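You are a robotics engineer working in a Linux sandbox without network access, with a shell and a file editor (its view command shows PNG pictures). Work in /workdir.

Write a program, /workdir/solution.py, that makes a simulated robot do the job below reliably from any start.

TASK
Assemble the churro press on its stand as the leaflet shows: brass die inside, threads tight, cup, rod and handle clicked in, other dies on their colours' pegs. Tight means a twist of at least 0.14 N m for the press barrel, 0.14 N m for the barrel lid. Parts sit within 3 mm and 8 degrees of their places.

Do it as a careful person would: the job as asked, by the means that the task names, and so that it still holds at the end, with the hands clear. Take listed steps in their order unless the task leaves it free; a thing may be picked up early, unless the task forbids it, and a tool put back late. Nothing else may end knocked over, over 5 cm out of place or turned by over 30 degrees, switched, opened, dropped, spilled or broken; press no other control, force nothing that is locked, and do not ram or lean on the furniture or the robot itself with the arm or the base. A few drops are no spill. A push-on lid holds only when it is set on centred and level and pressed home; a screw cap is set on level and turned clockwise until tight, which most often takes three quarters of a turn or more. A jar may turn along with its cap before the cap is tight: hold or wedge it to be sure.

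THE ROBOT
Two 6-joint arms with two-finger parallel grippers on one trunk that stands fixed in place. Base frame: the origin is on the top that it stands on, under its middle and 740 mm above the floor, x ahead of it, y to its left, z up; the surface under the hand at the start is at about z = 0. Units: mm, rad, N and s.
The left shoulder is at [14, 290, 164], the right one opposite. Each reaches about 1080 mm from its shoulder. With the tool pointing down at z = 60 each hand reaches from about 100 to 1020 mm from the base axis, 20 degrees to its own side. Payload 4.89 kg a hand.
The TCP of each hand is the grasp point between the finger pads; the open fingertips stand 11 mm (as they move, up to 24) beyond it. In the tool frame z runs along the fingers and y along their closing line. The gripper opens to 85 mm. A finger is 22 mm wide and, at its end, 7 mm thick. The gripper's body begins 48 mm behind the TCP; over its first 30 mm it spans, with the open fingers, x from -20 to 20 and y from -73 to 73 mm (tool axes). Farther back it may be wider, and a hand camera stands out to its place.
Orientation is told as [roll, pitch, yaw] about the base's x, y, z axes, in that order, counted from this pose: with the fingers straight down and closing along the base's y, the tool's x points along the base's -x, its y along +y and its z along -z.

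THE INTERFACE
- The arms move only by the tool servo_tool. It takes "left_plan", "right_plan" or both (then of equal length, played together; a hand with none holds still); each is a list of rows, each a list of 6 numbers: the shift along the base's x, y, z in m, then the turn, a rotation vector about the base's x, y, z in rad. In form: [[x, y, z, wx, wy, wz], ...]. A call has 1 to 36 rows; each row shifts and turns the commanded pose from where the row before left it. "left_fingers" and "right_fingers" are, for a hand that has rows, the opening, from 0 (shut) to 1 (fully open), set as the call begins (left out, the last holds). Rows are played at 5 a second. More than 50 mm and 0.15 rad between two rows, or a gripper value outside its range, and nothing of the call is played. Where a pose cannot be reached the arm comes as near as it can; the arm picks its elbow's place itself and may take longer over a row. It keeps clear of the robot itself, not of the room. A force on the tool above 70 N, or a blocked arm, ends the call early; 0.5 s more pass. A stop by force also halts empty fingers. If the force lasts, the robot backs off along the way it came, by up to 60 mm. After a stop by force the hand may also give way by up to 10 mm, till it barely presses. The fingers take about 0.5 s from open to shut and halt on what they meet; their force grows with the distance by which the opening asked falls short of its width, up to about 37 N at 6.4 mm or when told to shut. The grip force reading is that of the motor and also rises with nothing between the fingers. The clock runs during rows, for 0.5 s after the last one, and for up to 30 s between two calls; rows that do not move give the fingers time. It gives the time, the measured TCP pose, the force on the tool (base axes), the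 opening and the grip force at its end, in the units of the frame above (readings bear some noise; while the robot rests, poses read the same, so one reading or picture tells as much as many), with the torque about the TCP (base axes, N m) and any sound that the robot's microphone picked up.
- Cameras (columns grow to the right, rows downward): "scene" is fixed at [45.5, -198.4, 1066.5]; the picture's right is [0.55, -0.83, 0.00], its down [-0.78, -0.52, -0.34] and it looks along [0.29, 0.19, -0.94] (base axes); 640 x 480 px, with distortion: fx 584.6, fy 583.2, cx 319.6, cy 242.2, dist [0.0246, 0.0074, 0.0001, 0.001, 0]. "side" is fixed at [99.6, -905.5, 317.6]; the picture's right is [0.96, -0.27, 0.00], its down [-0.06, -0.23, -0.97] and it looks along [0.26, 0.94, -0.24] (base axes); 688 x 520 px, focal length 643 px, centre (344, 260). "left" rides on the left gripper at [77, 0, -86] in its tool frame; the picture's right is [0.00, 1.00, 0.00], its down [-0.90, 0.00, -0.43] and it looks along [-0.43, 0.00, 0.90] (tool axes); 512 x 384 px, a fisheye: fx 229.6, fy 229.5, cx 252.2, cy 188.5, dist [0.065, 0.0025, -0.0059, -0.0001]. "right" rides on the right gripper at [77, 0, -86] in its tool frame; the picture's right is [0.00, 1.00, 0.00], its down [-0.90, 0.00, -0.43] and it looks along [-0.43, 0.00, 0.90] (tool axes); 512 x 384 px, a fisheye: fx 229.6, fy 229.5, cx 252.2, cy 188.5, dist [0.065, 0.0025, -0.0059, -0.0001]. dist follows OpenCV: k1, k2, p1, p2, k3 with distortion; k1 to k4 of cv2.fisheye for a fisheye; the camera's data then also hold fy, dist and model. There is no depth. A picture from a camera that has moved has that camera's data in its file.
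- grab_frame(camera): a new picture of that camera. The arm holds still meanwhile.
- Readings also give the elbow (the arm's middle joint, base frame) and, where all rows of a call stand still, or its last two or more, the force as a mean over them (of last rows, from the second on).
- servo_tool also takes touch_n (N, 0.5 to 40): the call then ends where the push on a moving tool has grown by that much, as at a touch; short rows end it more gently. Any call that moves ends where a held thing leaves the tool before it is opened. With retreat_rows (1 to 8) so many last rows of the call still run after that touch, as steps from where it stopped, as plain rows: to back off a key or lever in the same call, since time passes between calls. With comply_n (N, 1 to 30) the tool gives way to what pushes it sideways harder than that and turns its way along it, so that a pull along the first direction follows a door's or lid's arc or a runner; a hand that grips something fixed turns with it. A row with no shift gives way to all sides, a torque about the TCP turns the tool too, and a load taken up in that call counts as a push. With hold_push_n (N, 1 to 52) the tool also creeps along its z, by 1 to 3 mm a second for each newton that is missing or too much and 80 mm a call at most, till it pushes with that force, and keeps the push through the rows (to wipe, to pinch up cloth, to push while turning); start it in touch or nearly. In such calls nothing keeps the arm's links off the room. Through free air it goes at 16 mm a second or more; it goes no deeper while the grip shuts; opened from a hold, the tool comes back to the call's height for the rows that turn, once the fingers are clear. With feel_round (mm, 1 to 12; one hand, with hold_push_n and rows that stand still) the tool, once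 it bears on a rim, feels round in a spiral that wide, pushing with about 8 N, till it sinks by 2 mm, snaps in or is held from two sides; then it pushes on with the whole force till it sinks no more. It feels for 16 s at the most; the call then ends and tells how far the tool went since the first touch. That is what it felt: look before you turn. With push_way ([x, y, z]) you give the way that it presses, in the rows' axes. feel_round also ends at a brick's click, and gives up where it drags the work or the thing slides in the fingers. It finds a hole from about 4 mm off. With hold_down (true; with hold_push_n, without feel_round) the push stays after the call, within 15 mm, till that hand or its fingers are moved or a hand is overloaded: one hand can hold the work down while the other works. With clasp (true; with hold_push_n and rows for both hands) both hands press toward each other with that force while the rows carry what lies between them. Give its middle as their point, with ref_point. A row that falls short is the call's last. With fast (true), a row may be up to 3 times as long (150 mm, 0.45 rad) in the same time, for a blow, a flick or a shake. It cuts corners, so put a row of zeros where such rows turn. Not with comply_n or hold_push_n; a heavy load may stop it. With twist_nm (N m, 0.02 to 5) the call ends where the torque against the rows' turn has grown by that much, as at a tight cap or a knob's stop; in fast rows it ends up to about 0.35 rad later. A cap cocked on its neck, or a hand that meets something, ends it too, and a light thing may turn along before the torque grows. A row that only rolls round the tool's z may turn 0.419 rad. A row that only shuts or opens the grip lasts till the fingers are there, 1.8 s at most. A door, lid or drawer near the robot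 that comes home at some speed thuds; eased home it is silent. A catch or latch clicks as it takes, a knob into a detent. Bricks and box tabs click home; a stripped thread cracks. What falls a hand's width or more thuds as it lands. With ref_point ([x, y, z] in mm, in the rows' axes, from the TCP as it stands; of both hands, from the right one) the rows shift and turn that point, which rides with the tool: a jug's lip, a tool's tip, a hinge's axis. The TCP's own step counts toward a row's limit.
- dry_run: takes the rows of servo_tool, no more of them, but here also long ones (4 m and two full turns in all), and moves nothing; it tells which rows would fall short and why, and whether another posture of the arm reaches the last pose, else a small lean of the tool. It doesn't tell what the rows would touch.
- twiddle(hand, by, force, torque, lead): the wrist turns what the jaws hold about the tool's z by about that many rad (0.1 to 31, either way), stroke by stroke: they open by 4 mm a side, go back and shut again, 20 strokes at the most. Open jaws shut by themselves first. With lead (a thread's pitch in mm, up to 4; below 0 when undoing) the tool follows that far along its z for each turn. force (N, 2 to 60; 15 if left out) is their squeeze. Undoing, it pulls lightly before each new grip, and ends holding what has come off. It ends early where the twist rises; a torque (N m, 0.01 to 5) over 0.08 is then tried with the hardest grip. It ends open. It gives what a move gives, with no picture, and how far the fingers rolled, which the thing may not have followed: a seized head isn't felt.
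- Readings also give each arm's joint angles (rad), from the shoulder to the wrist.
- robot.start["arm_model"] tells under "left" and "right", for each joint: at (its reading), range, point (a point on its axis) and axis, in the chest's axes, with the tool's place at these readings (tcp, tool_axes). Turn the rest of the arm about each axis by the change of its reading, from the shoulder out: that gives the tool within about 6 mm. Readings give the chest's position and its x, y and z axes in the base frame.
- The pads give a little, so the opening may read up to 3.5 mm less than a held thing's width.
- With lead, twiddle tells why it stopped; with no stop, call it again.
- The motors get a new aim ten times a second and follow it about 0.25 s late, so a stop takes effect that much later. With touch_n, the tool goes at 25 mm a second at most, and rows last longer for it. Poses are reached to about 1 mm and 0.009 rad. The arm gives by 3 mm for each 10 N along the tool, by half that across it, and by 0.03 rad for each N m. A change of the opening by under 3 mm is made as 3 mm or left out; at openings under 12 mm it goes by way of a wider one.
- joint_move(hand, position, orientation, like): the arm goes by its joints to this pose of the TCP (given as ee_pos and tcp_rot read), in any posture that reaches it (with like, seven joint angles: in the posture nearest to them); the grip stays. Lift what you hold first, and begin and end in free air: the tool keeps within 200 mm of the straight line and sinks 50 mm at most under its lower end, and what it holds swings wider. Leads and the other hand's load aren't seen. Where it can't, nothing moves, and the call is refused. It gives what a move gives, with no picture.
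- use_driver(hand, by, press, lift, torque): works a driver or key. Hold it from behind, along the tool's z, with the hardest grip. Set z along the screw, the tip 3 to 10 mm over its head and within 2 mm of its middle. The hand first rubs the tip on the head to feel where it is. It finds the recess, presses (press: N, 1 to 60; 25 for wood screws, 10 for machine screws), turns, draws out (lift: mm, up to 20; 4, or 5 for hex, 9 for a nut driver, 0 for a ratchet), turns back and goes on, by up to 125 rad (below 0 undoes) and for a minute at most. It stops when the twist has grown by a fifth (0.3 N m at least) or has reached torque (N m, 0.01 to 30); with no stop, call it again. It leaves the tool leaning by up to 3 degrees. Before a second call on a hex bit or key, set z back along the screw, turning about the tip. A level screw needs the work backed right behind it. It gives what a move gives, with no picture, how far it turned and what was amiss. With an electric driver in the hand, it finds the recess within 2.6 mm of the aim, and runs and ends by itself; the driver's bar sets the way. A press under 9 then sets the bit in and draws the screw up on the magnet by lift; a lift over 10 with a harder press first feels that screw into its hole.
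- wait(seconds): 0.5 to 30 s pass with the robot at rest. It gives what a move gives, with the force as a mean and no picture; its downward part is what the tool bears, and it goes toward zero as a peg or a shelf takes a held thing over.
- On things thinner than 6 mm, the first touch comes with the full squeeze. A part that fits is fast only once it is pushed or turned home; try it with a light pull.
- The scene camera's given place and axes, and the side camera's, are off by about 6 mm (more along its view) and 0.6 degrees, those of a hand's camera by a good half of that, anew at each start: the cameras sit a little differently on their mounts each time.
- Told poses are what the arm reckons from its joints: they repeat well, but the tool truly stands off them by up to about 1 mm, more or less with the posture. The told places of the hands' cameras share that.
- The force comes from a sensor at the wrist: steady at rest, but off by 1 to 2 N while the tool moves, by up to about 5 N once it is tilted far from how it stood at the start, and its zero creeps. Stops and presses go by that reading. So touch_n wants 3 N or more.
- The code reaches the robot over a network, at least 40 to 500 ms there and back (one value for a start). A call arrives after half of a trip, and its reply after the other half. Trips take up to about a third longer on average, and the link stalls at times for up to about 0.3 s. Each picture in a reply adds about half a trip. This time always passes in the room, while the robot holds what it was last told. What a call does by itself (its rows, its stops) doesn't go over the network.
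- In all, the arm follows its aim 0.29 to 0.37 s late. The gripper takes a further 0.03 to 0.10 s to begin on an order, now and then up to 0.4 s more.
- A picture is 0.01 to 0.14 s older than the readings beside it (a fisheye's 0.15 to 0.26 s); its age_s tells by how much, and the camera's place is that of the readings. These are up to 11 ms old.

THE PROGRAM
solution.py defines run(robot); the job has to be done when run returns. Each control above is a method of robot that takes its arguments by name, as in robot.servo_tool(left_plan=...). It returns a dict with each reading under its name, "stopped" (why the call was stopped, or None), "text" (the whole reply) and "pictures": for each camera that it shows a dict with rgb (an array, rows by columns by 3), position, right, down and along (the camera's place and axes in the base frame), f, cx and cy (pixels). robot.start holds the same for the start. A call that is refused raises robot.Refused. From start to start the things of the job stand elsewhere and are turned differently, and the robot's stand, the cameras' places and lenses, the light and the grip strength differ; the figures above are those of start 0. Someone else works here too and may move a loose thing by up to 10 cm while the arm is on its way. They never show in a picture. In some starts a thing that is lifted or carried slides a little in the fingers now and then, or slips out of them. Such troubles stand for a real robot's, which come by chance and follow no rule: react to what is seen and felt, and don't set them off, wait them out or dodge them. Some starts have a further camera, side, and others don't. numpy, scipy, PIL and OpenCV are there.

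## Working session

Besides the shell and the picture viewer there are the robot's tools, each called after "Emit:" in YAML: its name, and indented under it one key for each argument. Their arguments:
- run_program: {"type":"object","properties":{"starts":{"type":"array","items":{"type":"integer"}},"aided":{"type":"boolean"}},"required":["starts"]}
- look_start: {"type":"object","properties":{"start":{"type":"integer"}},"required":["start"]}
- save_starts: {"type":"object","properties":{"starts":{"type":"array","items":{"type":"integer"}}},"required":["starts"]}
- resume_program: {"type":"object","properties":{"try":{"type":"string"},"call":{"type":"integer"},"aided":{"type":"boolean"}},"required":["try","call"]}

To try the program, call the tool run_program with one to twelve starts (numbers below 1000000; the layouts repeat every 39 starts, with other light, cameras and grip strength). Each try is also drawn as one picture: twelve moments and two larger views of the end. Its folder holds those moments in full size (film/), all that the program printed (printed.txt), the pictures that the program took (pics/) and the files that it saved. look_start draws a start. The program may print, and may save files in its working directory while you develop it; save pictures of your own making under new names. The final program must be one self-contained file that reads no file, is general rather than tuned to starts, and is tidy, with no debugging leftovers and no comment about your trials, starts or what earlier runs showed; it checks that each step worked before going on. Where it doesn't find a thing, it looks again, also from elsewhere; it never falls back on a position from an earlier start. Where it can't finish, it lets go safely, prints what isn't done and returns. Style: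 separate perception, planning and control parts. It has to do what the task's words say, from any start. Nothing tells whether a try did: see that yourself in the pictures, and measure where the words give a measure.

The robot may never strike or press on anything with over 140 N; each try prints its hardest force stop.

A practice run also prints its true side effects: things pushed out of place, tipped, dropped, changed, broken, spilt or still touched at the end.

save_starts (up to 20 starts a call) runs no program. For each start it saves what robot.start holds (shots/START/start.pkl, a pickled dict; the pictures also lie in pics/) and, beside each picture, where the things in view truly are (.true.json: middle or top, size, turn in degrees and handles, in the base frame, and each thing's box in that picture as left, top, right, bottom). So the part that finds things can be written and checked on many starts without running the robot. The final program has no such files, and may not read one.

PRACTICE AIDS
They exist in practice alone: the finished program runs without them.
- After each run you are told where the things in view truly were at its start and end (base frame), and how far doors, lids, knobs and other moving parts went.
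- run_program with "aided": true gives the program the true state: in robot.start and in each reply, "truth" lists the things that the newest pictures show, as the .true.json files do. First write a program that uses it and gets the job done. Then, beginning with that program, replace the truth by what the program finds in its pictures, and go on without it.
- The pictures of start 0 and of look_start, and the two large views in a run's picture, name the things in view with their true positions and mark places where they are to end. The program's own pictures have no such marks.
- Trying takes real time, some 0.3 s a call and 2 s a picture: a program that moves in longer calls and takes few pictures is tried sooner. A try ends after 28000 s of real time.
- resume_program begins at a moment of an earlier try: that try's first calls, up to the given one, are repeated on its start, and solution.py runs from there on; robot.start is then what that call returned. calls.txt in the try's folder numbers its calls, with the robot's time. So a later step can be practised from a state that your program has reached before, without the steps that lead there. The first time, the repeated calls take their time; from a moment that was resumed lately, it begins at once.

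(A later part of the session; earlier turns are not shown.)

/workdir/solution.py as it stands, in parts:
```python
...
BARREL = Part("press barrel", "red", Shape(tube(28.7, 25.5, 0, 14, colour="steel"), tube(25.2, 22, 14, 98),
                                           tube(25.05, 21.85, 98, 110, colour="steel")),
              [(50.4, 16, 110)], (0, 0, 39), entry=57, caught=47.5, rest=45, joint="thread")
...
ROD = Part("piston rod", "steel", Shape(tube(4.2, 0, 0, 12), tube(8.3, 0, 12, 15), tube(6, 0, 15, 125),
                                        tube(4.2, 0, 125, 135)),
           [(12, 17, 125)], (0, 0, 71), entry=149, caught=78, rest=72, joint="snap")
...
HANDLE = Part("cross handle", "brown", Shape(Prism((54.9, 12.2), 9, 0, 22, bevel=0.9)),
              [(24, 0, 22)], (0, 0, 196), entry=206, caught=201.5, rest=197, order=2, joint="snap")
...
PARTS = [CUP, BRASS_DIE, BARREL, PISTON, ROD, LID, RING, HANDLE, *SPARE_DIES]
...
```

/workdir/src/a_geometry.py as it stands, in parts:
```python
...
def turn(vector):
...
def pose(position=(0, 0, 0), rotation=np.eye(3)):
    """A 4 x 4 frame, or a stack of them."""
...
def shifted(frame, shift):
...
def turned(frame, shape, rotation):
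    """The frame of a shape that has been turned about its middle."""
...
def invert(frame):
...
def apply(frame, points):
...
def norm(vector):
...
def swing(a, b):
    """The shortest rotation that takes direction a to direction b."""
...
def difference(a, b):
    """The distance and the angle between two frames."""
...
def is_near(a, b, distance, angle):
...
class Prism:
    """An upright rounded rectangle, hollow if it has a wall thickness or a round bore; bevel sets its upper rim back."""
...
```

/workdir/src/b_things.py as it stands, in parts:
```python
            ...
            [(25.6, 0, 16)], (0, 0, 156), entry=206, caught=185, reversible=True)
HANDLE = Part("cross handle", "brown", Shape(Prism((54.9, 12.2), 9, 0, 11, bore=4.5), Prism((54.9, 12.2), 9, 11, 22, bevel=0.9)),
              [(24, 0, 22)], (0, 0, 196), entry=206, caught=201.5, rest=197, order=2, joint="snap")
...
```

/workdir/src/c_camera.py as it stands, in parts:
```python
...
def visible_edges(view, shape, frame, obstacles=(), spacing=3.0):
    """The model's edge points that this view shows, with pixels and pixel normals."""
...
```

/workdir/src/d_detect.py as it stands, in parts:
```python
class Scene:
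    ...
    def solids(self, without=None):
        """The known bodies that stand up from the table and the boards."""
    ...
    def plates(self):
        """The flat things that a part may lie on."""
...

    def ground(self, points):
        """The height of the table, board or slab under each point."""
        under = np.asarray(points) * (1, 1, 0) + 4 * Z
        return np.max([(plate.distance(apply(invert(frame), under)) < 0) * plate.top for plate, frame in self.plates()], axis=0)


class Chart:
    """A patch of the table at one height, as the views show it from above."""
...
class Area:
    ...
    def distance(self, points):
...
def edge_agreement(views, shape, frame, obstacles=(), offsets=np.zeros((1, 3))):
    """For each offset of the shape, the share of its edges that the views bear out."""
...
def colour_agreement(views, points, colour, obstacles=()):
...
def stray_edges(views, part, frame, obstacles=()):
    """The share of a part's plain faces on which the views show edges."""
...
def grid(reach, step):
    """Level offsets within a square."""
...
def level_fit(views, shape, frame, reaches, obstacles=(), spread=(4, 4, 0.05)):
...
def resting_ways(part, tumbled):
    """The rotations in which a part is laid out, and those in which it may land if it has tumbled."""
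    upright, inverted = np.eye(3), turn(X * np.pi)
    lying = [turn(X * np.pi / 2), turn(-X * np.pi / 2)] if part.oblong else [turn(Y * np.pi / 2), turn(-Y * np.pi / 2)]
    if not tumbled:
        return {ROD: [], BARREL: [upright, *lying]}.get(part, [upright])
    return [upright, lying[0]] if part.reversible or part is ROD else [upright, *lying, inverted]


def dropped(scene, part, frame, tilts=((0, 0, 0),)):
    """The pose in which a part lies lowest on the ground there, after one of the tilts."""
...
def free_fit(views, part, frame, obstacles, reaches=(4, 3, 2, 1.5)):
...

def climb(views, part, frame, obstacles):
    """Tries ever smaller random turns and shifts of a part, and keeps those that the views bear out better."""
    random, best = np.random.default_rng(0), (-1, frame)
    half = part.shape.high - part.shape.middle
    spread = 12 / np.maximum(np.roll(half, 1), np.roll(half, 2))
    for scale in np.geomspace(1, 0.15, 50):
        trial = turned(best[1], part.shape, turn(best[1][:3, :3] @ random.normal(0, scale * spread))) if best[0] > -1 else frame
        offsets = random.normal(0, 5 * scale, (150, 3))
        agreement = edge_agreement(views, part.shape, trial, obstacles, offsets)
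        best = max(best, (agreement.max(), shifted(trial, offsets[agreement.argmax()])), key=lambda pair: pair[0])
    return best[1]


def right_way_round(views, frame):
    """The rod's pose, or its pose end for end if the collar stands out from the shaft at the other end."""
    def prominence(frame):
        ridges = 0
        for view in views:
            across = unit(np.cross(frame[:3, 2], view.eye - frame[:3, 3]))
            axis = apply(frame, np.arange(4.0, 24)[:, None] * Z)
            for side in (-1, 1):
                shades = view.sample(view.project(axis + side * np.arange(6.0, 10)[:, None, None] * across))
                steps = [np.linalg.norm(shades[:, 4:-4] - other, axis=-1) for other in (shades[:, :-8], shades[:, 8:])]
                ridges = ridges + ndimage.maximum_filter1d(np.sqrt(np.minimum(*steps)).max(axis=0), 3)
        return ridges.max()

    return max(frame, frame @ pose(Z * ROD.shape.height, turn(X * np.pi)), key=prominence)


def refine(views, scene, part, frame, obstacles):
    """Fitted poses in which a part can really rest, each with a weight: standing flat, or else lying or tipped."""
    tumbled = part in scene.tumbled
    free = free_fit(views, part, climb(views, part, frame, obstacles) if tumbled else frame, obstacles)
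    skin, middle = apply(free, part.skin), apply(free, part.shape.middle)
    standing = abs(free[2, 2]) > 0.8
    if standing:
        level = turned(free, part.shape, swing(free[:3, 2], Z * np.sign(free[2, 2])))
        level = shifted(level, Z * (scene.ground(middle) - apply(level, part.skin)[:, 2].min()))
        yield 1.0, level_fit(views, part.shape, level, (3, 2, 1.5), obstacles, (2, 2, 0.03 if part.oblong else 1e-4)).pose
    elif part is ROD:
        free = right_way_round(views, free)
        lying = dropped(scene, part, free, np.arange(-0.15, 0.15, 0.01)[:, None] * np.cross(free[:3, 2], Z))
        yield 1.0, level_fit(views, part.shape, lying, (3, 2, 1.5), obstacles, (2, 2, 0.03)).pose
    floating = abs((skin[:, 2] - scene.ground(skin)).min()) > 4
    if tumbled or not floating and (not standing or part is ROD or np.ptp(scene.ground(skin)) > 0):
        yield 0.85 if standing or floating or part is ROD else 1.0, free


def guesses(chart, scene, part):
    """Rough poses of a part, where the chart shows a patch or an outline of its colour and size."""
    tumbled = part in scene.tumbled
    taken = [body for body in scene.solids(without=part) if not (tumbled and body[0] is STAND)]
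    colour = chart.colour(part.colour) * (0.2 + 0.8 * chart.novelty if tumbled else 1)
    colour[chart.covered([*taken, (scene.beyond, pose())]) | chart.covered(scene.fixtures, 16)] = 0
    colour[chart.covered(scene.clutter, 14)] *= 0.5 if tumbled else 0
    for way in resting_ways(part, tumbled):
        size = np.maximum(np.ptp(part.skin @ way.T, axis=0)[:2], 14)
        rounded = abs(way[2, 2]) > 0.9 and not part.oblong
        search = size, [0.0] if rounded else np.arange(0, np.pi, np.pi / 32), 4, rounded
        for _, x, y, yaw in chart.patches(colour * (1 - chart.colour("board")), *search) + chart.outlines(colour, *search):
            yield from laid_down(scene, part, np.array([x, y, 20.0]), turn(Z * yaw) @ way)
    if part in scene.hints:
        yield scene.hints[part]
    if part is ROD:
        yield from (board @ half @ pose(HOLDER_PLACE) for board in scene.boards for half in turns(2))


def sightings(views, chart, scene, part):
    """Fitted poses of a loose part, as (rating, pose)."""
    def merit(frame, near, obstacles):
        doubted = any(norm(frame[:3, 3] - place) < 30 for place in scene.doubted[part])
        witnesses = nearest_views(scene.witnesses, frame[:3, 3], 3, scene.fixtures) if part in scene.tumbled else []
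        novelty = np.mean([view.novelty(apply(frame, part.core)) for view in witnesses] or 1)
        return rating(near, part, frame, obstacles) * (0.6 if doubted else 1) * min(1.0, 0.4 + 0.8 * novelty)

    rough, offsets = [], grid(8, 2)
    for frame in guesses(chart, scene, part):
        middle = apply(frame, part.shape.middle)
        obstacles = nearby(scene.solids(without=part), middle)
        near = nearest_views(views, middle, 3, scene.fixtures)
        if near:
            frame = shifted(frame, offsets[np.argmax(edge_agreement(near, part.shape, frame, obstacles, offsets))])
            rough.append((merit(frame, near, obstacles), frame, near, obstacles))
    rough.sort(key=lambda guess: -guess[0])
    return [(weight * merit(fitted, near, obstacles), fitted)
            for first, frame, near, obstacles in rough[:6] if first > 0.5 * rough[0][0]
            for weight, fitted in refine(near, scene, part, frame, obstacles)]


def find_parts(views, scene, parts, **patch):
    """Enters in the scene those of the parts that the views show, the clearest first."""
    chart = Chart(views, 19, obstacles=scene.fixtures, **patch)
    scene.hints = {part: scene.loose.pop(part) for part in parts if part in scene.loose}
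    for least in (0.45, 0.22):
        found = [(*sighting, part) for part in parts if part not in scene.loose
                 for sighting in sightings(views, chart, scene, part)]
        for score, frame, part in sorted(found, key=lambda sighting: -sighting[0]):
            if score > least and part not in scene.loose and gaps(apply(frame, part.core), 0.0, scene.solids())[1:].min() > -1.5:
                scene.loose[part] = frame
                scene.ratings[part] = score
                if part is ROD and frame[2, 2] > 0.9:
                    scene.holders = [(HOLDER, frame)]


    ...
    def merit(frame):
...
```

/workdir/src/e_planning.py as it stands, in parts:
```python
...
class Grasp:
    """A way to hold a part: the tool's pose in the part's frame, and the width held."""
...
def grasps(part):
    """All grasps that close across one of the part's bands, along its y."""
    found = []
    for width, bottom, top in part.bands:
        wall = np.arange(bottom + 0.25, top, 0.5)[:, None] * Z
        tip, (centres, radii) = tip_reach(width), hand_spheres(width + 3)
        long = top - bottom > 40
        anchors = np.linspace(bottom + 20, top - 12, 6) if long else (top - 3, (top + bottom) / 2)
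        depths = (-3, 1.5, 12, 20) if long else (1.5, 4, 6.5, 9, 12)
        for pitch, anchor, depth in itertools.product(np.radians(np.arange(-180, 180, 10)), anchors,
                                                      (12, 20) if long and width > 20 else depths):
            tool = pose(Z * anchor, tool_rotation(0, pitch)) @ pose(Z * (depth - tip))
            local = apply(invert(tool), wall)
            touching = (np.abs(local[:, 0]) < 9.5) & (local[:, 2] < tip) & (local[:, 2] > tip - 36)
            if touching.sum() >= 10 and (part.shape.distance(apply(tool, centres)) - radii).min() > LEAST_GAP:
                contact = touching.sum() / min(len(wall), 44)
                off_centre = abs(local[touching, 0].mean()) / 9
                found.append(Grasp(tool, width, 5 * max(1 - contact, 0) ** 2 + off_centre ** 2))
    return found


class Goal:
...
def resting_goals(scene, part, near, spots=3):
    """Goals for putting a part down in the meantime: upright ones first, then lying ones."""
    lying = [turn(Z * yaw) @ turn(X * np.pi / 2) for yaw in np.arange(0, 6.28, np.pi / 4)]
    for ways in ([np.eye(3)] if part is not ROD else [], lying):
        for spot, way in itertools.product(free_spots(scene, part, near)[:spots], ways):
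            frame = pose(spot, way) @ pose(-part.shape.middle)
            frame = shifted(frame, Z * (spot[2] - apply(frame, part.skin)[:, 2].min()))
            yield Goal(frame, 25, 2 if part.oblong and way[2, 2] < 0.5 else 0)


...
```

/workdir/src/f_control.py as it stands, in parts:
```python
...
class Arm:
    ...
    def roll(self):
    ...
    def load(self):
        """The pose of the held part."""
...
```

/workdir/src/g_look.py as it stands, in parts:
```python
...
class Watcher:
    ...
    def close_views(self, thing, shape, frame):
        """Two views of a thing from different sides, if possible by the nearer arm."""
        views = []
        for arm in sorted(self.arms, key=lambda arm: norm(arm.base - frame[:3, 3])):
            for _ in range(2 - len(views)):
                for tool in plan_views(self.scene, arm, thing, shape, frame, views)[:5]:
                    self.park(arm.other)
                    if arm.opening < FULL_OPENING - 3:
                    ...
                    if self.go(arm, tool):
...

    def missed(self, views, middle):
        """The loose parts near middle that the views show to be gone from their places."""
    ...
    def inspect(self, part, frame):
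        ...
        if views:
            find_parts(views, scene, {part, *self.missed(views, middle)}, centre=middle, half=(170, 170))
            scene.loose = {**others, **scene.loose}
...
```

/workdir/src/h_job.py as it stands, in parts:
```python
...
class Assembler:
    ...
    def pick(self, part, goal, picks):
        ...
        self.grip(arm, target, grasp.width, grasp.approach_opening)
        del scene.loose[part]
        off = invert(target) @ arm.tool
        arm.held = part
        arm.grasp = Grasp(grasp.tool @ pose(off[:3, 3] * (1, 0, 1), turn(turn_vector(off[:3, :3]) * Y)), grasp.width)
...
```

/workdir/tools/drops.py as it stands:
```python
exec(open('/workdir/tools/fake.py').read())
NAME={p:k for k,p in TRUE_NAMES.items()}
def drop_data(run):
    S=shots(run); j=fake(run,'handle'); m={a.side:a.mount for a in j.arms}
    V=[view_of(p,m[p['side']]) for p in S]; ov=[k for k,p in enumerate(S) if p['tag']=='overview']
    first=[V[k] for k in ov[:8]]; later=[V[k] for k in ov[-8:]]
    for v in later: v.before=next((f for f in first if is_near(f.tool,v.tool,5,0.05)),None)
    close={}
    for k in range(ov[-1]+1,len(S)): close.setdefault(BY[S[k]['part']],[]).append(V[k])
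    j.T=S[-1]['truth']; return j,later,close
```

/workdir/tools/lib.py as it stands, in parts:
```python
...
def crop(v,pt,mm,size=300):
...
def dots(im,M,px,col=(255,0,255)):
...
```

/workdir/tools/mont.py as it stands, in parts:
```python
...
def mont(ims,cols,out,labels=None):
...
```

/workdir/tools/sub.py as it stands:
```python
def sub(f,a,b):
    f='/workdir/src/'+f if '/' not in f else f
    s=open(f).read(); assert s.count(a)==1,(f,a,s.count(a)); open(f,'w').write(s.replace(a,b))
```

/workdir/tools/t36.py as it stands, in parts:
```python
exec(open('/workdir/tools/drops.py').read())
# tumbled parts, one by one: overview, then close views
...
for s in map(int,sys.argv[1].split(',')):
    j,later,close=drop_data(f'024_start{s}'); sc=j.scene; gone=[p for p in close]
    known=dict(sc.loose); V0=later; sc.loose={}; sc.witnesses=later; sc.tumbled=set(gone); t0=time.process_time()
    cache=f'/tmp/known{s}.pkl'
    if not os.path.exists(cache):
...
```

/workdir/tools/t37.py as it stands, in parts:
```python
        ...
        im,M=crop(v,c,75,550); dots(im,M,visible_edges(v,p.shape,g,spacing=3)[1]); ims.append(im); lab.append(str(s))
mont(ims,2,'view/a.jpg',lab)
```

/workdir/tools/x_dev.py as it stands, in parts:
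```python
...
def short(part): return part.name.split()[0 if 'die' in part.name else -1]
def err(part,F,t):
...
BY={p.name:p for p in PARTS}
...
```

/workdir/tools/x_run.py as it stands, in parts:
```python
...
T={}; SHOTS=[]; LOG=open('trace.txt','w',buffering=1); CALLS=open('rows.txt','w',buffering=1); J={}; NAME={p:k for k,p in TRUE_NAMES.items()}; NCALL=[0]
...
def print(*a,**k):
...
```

```bash
cd /workdir; cat > tools/t38.py <<'E'
exec(open('/workdir/tools/drops.py').read())
ims=[];lab=[]
for a in sys.argv[1:]:
    s,n=a.split(':'); j,later,close=drop_data(f'024_start{s}'); sc=j.scene; p=[q for q in PARTS if short(q)==n][0]; t=j.T[NAME[p]]; c=np.array(t['centre']); V=close[p]
    found={BY[k]:f for k,f in pickle.load(open(f'/tmp/known{s}.pkl','rb')).items()}
    sc.loose={q:f for q,f in found.items() if q is not p and norm(apply(f,q.shape.middle)-j.T[NAME[q]]['centre'])<10}; sc.tumbled={p}; sc.witnesses=later; sc.hints={}
    ch=Chart(V,19,centre=c,half=(170,170),obstacles=sc.fixtures); R=sorted(sightings(V,ch,sc,p),key=lambda r:-r[0]); ob=sc.solids(without=p)
    print(a,t['tilt'])
    for m,f in R[:7]: print('   ',f'{m:.2f}',err(p,f,t),'edge %.2f col %.2f stray %.2f'%(edge_agreement(V,p.shape,f,ob)[0],colour_agreement(V,apply(f,p.core),p.colour,ob),stray_edges(V,p,f,ob)))
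    best=min(R,key=lambda r: abs(np.degrees(np.arccos(np.clip(r[1][2,2],-1,1)))-t['tilt'])+norm(apply(r[1],p.shape.middle)-c))[1]
    for v in V:
        im,M=crop(v,c,75 if p in (HANDLE,ROD) else 40,400); dots(im,M,visible_edges(v,p.shape,R[0][1],spacing=2)[1],(0,0,255)); dots(im,M,visible_edges(v,p.shape,best,spacing=2)[1],(255,255,0)); ims.append(im); lab.append(a)
mont(ims,3,'view/a.jpg',lab)
E
python3 tools/t38.py 11:handle 13:piston 15:rod
```

```text
11:handle 9
    0.51 0.7/0.7/t-1 edge 0.61 col 0.93 stray 0.12
    0.51 0.7/0.7/t-1 edge 0.61 col 0.93 stray 0.12
    0.51 0.8/0.7/t-1 edge 0.60 col 0.93 stray 0.12
    0.51 0.8/0.7/t-1 edge 0.60 col 0.93 stray 0.12
    0.50 1.1/-1.4/t88 edge 0.50 col 0.92 stray 0.11
    0.50 1.1/-1.4/t88 edge 0.50 col 0.92 stray 0.11
    0.27 1.8/-15.0/t-9 edge 0.27 col 0.91 stray 0.27
13:piston 131
    0.52 5.1/-3.0/t49 edge 0.52 col 0.98 stray 0.09
    0.52 5.1/-3.0/t49 edge 0.52 col 0.98 stray 0.09
    0.52 3.6/-2.7/t37 edge 0.61 col 0.98 stray 0.12
    0.52 3.6/-2.7/t37 edge 0.61 col 0.98 stray 0.12
    0.52 3.6/-2.7/t37 edge 0.61 col 0.98 stray 0.12
    0.52 3.6/-2.7/t37 edge 0.61 col 0.98 stray 0.12
    0.52 5.0/-3.0/t49 edge 0.52 col 0.98 stray 0.09
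15:rod 75
    0.23 17.3/-12.0/t16 edge 0.28 col 0.96 stray 0.44
    0.23 3.2/-12.0/t16 edge 0.25 col 0.96 stray 0.53
    0.22 3.1/-11.9/t16 edge 0.24 col 0.96 stray 0.52
    0.22 2.8/-22.3/t12 edge 0.28 col 0.71 stray 0.59
    0.22 12.8/-5.5/t23 edge 0.23 col 0.86 stray 0.49
    0.21 2.4/-21.2/t12 edge 0.27 col 0.77 stray 0.58
    0.18 17.0/-20.1/t23 edge 0.25 col 0.94 stray 0.51
```

View /workdir/view/a.jpg

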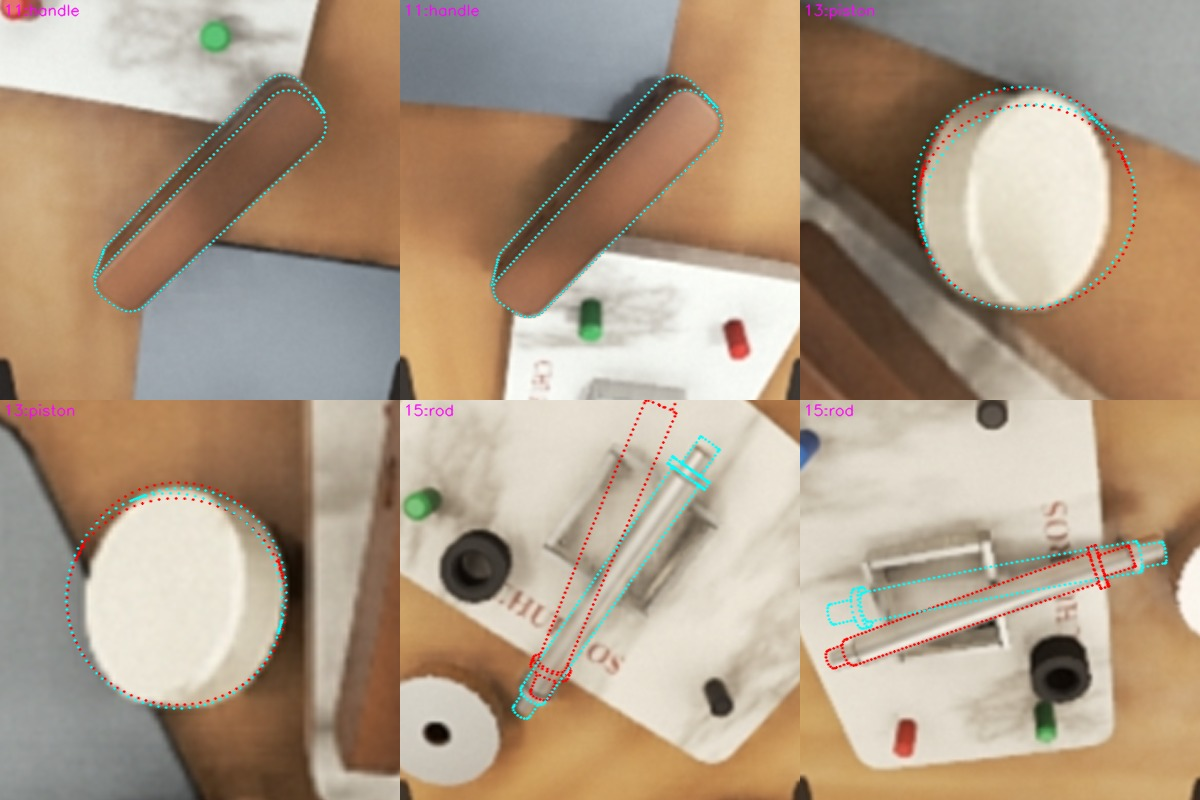

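```bash
cd /workdir; python3 - <<'E'
exec(open('/workdir/tools/sub.py').read())
D='d_detect.py'
s=open('src/'+D).read()
a=s.index('def climb'); b=s.index('def right_way_round')
s=s[:a]+'''def sweep(views, scene, part, frame, obstacles):
    """Tries a tumbled part in many turns around a pose, then in smaller ones around the best, and gives the best."""
    random, best, offsets = np.random.default_rng(0), (-1, frame), grid(7.5, 1.5)
    half = part.shape.high - part.shape.middle
    spread = 12 / np.maximum(np.roll(half, 1), np.roll(half, 2))
    for scale, count in ((0, 1), (1.3, 70), (0.5, 25), (0.2, 12)):
        start = best[1]
        for vector in random.normal(0, scale * spread, (count, 3)):
            trial = dropped(scene, part, start, [start[:3, :3] @ vector])
            agreement = edge_agreement(views, part.shape, trial, obstacles, offsets)
            best = max(best, (agreement.max(), shifted(trial, offsets[agreement.argmax()])), key=lambda pair: pair[0])
    return best[1]


'''+s[b:]
a=s.index('def refine'); b=s.index('def guesses')
s=s[:a]+'''def refine(views, scene, part, frame, obstacles):
    """Fitted poses of a part, each with a weight: resting on the ground as it is bound to, and left free."""
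    tumbled = part in scene.tumbled
    free = free_fit(views, part, sweep(views, scene, part, frame, obstacles) if tumbled else frame, obstacles)
    skin, middle = apply(free, part.skin), apply(free, part.shape.middle)
    standing, uneven = abs(free[2, 2]) > 0.8, np.ptp(scene.ground(skin)) > 0
    if standing:
        level = turned(free, part.shape, swing(free[:3, 2], Z * np.sign(free[2, 2])))
        level = shifted(level, Z * (scene.ground(middle) - apply(level, part.skin)[:, 2].min()))
        yield 1.0, level_fit(views, part.shape, level, (3, 2, 1.5), obstacles, (2, 2, 0.03 if part.oblong else 1e-4)).pose
    elif part is ROD:
        free = right_way_round(views, free)
        lying = dropped(scene, part, free, np.arange(-0.15, 0.15, 0.01)[:, None] * np.cross(free[:3, 2], Z))
        yield 1.0, level_fit(views, part.shape, lying, (3, 2, 1.5), obstacles, (2, 2, 0.03)).pose
    if abs((skin[:, 2] - scene.ground(skin)).min()) > 4:
        if tumbled:
            yield 0.75, free
    elif tumbled or uneven or part is ROD or not standing:
        yield 1.0 if part is BARREL and not standing else 0.92 if tumbled and uneven else 0.85, free


'''+s[b:]
open('src/'+D,'w').write(s)
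sub(D,'''    return [(weight * merit(fitted, near, obstacles), fitted)
            for first, frame, near, obstacles in rough[:6] if first > 0.5 * rough[0][0]
''','''    rough = [guess for k, guess in enumerate(rough) if not any(is_near(guess[1], other[1], 3, 0.05) for other in rough[:k])]
    return [(weight * merit(fitted, near, obstacles), fitted)
            for first, frame, near, obstacles in rough[:5] if first > 0.5 * rough[0][0]
''')
E
time (python3 tools/t36.py 11,12,13 rod handle piston cup > /tmp/a.txt & python3 tools/t36.py 14,15,17 rod handle piston cup > /tmp/b.txt; wait); cat /tmp/a.txt /tmp/b.txt
```

```text
11 cup     t  2  | 0.56 1.0/-1.0/t-2     17s | 0.66 0.7/-1.0/t-2     11s
11 piston  t  0  | 0.53 0.4/0.0/t0       13s | 0.66 0.6/0.0/t0       5s
11 rod     t 91  | 0.46 1.2/0.2/t0       7s | 0.48 0.1/0.4/t-0      5s
11 handle  t  9  | 0.46 2.3/0.8/t77      19s | 0.56 0.6/0.7/t-1      11s
12 cup     t  0  | 0.46 0.6/-1.0/t0      22s | 0.53 0.1/-1.0/t0      18s
12 piston  t  0  | 0.55 0.8/0.0/t0       11s | 0.72 0.5/0.0/t0       6s
12 rod     t 91  | 0.46 3.0/-0.1/t0      9s | 0.40 0.8/-0.1/t0      10s
12 handle  t  5  | 0.51 1.2/-4.0/t-5     22s | 0.49 1.9/-4.0/t-5     11s
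13 cup     t180  | 0.68 0.6/0.0/t0       18s | 0.62 0.5/0.0/t-0      12s
13 piston  t131  | 0.60 0.3/-2.1/t2      13s | 0.74 1.2/-0.8/t1      7s
13 rod     t  0  | 0.38 550.8/-56.8/t87  31s | 0.58 0.4/-0.5/t0      8s
13 handle  t 90  | 0.50 0.3/1.6/t3       20s | 0.52 0.9/-2.0/t-90    12s
14 cup     t  0  | 0.58 1.1/0.0/t0       12s | 0.65 0.6/0.0/t0       13s
14 piston  t  0  | 0.55 0.6/0.0/t0       15s | 0.65 0.5/0.0/t0       7s
14 rod     t101  | 0.42 2.0/-0.6/t-0     36s | 0.43 0.3/-0.7/t-1     24s
14 handle  t  0  | 0.66 1.1/0.0/t0       18s | 0.66 1.4/0.0/t0       9s
15 cup     t  0  | 0.60 1.2/0.0/t0       14s | 0.68 1.1/0.0/t0       15s
15 rod     t 75  | 0.34 11.1/2.4/t30     32s | 0.26 10.8/12.9/t-12   21s
15 handle  t  0  | 0.71 1.1/0.0/t0       16s | 0.77 0.2/0.0/t0       9s
17 cup     t 22  | 0.46 0.6/-0.2/t-2     20s | 0.48 0.9/-0.8/t-1     12s
17 piston  t 20  | 0.41 1.3/-6.0/t160    28s | 0.50 0.3/-0.4/t-1     8s
17 rod     t 98  | 0.48 2.0/-0.6/t-2     12s | 0.46 1.5/-0.6/t-2     10s
17 handle  t180  | 0.52 0.1/0.0/t-180    18s | 0.60 0.7/0.0/t-0      11s
real	6m4.696s
user	11m19.816s
sys	0m0.756s
```

```bash
cd /workdir; python3 - <<'E'
exec(open('/workdir/tools/sub.py').read())
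D='d_detect.py'
sub(D,'''    def ground(self, points):
        """The height of the table, board or slab under each point."""
        under = np.asarray(points) * (1, 1, 0) + 4 * Z
        return np.max([(plate.distance(apply(invert(frame), under)) < 0) * plate.top for plate, frame in self.plates()], axis=0)
''','''    def ground(self, points, inset=0.0):
        """The height of the table, board or slab under each point."""
        under = np.asarray(points) * (1, 1, 0) + 4 * Z
        return np.max([(plate.distance(apply(invert(frame), under)) < -inset) * plate.top for plate, frame in self.plates()], axis=0)
''')
sub(D,'''        yield 1.0, level_fit(views, part.shape, level, (3, 2, 1.5), obstacles, (2, 2, 0.03 if part.oblong else 1e-4)).pose
''','''        level = level_fit(views, part.shape, level, (3, 2, 1.5), obstacles, (2, 2, 0.03 if part.oblong else 1e-4)).pose
        yield 0.75 if scene.ground(apply(level, part.skin), inset=3).max() > scene.ground(middle) else 1.0, level
''')
sub(D,'''    return [upright, lying[0]] if part.reversible or part is ROD else [upright, *lying, inverted]
''','''    if part.reversible or part is ROD:
        return [upright, lying[0]]
    return [upright, *lying, inverted, *([turn(X * np.pi / 2), turn(-X * np.pi / 2)] if part.oblong else [])]
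''')
sub(D,'''    lying = [turn(X * np.pi / 2), turn(-X * np.pi / 2)] if part.oblong else [turn(Y * np.pi / 2), turn(-Y * np.pi / 2)]
''','''    lying = [turn(Y * np.pi / 2), turn(-Y * np.pi / 2)]
''')
sub(D,'''        doubted = any(norm(frame[:3, 3] - place) < 30 for place in scene.doubted[part])
''','''        doubted = any(norm(frame[:3, 3] - place) < 30 for place in scene.doubted[part])
        doubted |= part in scene.fallen and difference(frame, scene.fallen[part])[0] > 300
''')
sub(D,'def find_parts(views, scene, parts, **patch):','def find_parts(views, scene, parts, least=0.22, **patch):')
sub(D,'for least in (0.45, 0.22):','for level in (0.45, least):')
sub(D,'if score > least and part','if score > level and part')
sub('b_things.py','Prism((54.9, 12.2), 9, 0, 11, bore=4.5)','Prism((54.9, 12.2), 9, 0, 11.5, bevel=0.9, bore=4.5)')
sub('b_things.py','Prism((54.9, 12.2), 9, 11, 22, bevel=0.9)','Prism((54.9, 12.2), 9, 11.5, 22, bevel=0.9)')
G='g_look.py'
sub(G,'''        """Two views of a thing from different sides, if possible by the nearer arm."""
        views = []
''','''        """A few views of a thing from different sides, if possible by the nearer arm."""
        views, count = [], 3 if thing in self.scene.tumbled else 2
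''')
sub(G,'range(2 - len(views))','range(count - len(views))')
sub(G,'*self.missed(views, middle)}, centre','*self.missed(views, middle)}, least=0.3, centre')
P='e_planning.py'
sub(P,'''    """All grasps that close across one of the part's bands, along its y."""''','''    """All grasps that close across one of the part's bands, along its y; the square handle also along its z."""''')
sub(P,'''off_centre ** 2))
    return found
''','''off_centre ** 2))
    rolled = turned(pose(), part.shape, turn(X * np.pi / 2))
    return found + [Grasp(rolled @ grasp.tool, part.shape.height, grasp.cost) for grasp in found if part.oblong]
''')
sub(P,'''    """Goals for putting a part down in the meantime: upright ones first, then lying ones."""
    lying = [turn(Z * yaw) @ turn(X * np.pi / 2) for yaw in np.arange(0, 6.28, np.pi / 4)]
''','''    """Goals for putting a part down in the meantime: upright ones first, then those with its axis level."""
    lying = [turn(Z * yaw) @ turn(Y * np.pi / 2) for yaw in np.arange(0, 6.28, np.pi / 4)]
''')
sub('h_job.py','''        del scene.loose[part]
''','''        del scene.loose[part]
        scene.witnesses = []
''')
E
grep -h " locate " runs/022*/trace.txt runs/025*/trace.txt | grep -v "d\[.*[0-9][0-9]\.[0-9].*\]" | sed -E 's/.*locate ([a-z ]+) (0\.[0-9]+).*/\1 \2/' | sort | awk '{k=$1" "$2; if(!(k in m)){m[k]=$NF}} END{for(k in m) print k,m[k]}'
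time (python3 tools/t36.py 11,12,13 handle > /tmp/a.txt & python3 tools/t36.py 14,15,17 handle > /tmp/b.txt; wait); cat /tmp/a.txt /tmp/b.txt
```

```text
piston 0.67 0.67
nozzle cup 0.53
piston 0.68 0.68
piston 0.59 0.59
blue die 0.68
red die 0.63
piston 0.69 0.69
brass die 0.44
barrel lid 0.55
black die 0.48
press barrel 0.60
piston rod 0.37
piston 0.71 0.71
piston 0.62 0.62
piston 0.53 0.53
piston 0.63 0.63
cross handle 0.51
buffer ring 0.50
piston 0.64 0.64
piston 0.66 0.66
green die 0.55
11 handle  t  9  | 0.43 0.8/-0.8/t-1     41s | 0.48 0.5/0.7/t-1      14s
12 handle  t  5  | 0.48 1.0/-0.9/t-0     26s | 0.45 0.8/0.9/t-1      15s
13 handle  t 90  | 0.48 0.3/-2.0/t-90    23s | 0.55 0.8/-2.0/t-90    15s
14 handle  t  0  | 0.65 1.0/0.0/t0       19s | 0.59 1.3/0.0/t0       12s
15 handle  t  0  | 0.69 1.0/0.0/t0       17s | 0.75 0.4/0.0/t0       7s
17 handle  t180  | 0.54 0.5/0.0/t-0      21s | 0.58 0.7/0.0/t0       9s
real	2m17.477s
user	3m41.584s
sys	0m0.796s
```

```bash
cd /workdir; sed -i 's/    best=min(R,key=.*/    best=min(R,key=lambda r: round(abs(np.degrees(np.arccos(np.clip(r[1][2,2],-1,1)))-t["tilt"])\/20)-r[0])[1]/; s/R\[:7\]/R[:10]/' tools/t38.py; python3 tools/t38.py 13:handle; python3 -c "
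import cv2; im=cv2.imread('view/a.jpg'); print(im.shape)"
```

```text
13:handle 90
    0.55 0.8/-2.0/t-90 edge 0.55 col 0.96 stray 0.31
    0.52 2.2/0.7/t-14 edge 0.57 col 0.97 stray 0.23
    0.51 0.9/-0.4/t0 edge 0.60 col 0.99 stray 0.26
    0.50 1.0/-0.4/t-1 edge 0.59 col 0.99 stray 0.22
    0.50 0.9/0.3/t-8 edge 0.58 col 0.98 stray 0.21
    0.47 0.8/-1.6/t-89 edge 0.56 col 0.97 stray 0.31
(400, 1200, 3)
```

View /workdir/view/a.jpg

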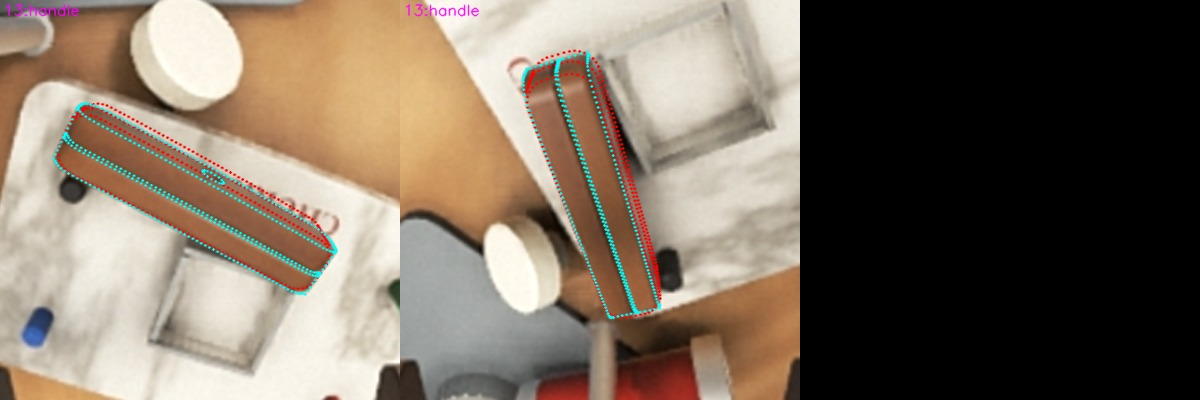

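```bash
cd /workdir; python3 - <<'E'
exec(open('/workdir/tools/sub.py').read())
sub('d_detect.py','''        yield 1.0 if part is BARREL and not standing else 0.92 if tumbled and uneven else 0.85, free
''','''        yield 0.92 if standing and tumbled and uneven else 0.85 if standing or part is ROD else 1.0, free
''')
E
(python3 tools/t36.py 11,12,13 handle; python3 tools/t30.py 025_start11 025_start12 025_start13 025_start14 025_start15 022_start5 022_start25) > /tmp/a.txt & python3 tools/t30.py 025_start17 025_start18 025_start19 025_start20 025_start21 022_start2 022_start3 022_start6 022_start7 022_start8 022_start9 022_start10 022_start16 > /tmp/b.txt; wait; cat /tmp/a.txt /tmp/b.txt | sed 's/  |/|/g; s/ | /|/g'
```

```text
11 handle  t  9| 0.43 0.8/-0.8/t-1     47s|0.48 0.5/0.7/t-1      14s
12 handle  t  5| 0.48 1.0/-0.9/t-0     26s|0.45 0.8/0.9/t-1      14s
13 handle  t 90| 0.57 1.6/1.8/t-42     21s|0.60 0.9/-0.4/t0      14s
start11 17s b2 f3 cup 0.53| brass 0.62| barrel 0.50| piston 0.42| rod 0.37| lid 0.80| ring 0.63| handle 0.55| black 0.64| blue 0.72| green 0.67| red 0.39 
start12 17s b2 f3 cup 0.58| brass 0.57| barrel 0.53| piston 0.55| rod 0.39| lid 0.80| ring 0.58| handle 0.58| black 0.60| blue 0.72| green 0.64| red 0.76 
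start13 19s b2 f3 cup 0.60| brass 0.58| barrel 0.58| piston 0.48| rod 0.40| lid 0.79| ring 0.67| handle 0.62| black 0.61| blue 0.67| green 0.64| red 0.39 
start14 18s b2 f3 cup 0.54| brass 0.46| barrel 0.53| piston 0.54| rod 0.43| lid 0.66| ring 0.65| handle 0.71| black 0.56| blue 0.71| green 0.65| red 0.56 
start15 20s b2 f3 cup 0.58| brass 0.45| barrel 0.52| piston 0.48| rod 0.38| lid 0.79| ring 0.63| handle 0.70| black 0.64| blue 0.68| green 0.59| red 0.70 
start5 18s b2 f3 cup 0.52| brass 0.59| barrel 0.48| piston 0.53| rod 0.36| lid 0.82| ring 0.64| handle 0.62| black 0.59| blue 0.65| green 0.67| red 0.63 
start25 20s b2 f3 cup 0.60| brass 0.58| barrel 0.60| piston 0.55| rod 0.42| lid 0.75| ring 0.64| handle 0.69| black 0.57| blue 0.74| green 0.66| red 0.66 
start17 23s b2 f3 cup 0.57| brass 0.53| barrel 0.57| piston 0.45| rod 0.35| lid 0.79| ring 0.60| handle 0.42| black 0.60| blue 0.65| green 0.68| red 0.63 
start18 19s b2 f3 cup 0.53| brass 0.61| barrel 0.54| piston 0.58| rod 0.42| lid 0.78| ring 0.61| handle 0.69| black 0.63| blue 0.73| green 0.67| red 0.70 
start19 15s b2 f3 cup 0.52| brass 0.58| barrel 0.57| piston 0.54| rod 0.38| lid 0.75| ring 0.62| handle 0.68| black 0.57| blue 0.72| green 0.66| red 0.67 
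start20 17s b2 f3 cup 0.60| brass 0.60| barrel 0.64| piston 0.56| rod 0.37| lid 0.78| ring 0.63| handle 0.64| black 0.63| blue 0.70| green 0.70| red 0.74 
start21 19s b2 f3 cup 0.59| brass 0.57| barrel 0.57| piston 0.47| rod 0.41| lid 0.80| ring 0.66| handle 0.71| black 0.62| blue 0.71| green 0.65| red 0.73 
start2 20s b2 f3 cup 0.56| brass 0.58| barrel 0.51| piston 0.45| rod 0.32| lid 0.77| ring 0.41| handle 0.62| black 0.62| blue 0.70| green 0.68| red 0.60 
start3 17s b2 f3 cup 0.54| brass 0.65| barrel 0.46| piston 0.53| rod 0.38| lid 0.81| ring 0.62| handle 0.66| black 0.60| blue 0.74| green 0.68| red 0.73 
start6 17s b2 f3 cup 0.58| brass 0.53| barrel 0.58| piston 0.56| rod 0.37| lid 0.45| ring 0.64| handle 0.57| black 0.61| blue 0.70| green 0.70| red 0.62 
start7 17s b2 f3 cup 0.50| brass 0.60| barrel 0.52| piston 0.54| rod 0.37| lid 0.77| ring 0.60| handle 0.61 670.5/-8.0/t0|black 0.61| blue 0.70| green 0.68| red 0.73 
start8 21s b2 f3 cup 0.51| brass 0.46| barrel 0.62| piston 0.49| rod 0.36| lid 0.75| ring 0.45| handle 0.40| black 0.64| blue 0.70| green 0.68| red 0.65 
start9 22s b2 f3 cup 0.60| brass 0.43| barrel 0.58| piston 0.52| rod 0.38| lid 0.78| ring 0.59| handle 0.57| black 0.60| blue 0.69| green 0.67| red 0.70 
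start10 21s b2 f3 cup 0.59| brass 0.64| barrel 0.61| piston 0.47| rod 0.38| lid 0.78| ring 0.62| handle 0.46| black 0.58| blue 0.70| green 0.68| red 0.65 
start16 21s b2 f3 cup 0.57| brass 0.50| barrel 0.56| piston 0.53| rod 0.37| lid 0.64| ring 0.59| handle 0.46| black 0.60| blue 0.65| green 0.67| red 0.70 
```

```bash
cd /workdir; ls; wc -l src/*.py; ls runs | tail -30
```

```text
__pycache__
old
pics
runs
shots
solution.py
src
start0
tools
view
   267 src/a_geometry.py
   104 src/b_things.py
   189 src/c_camera.py
   441 src/d_detect.py
   413 src/e_planning.py
   224 src/f_control.py
   187 src/g_look.py
   328 src/h_job.py
  2153 total
019_start4
020_start0
021_start4
022_start10
022_start16
022_start2
022_start25
022_start3
022_start5
022_start6
022_start7
022_start8
022_start9
023_start25
024_start11
024_start12
024_start13
024_start14
024_start15
024_start17
025_start11
025_start12
025_start13
025_start14
025_start15
025_start17
025_start18
025_start19
025_start20
025_start21
```

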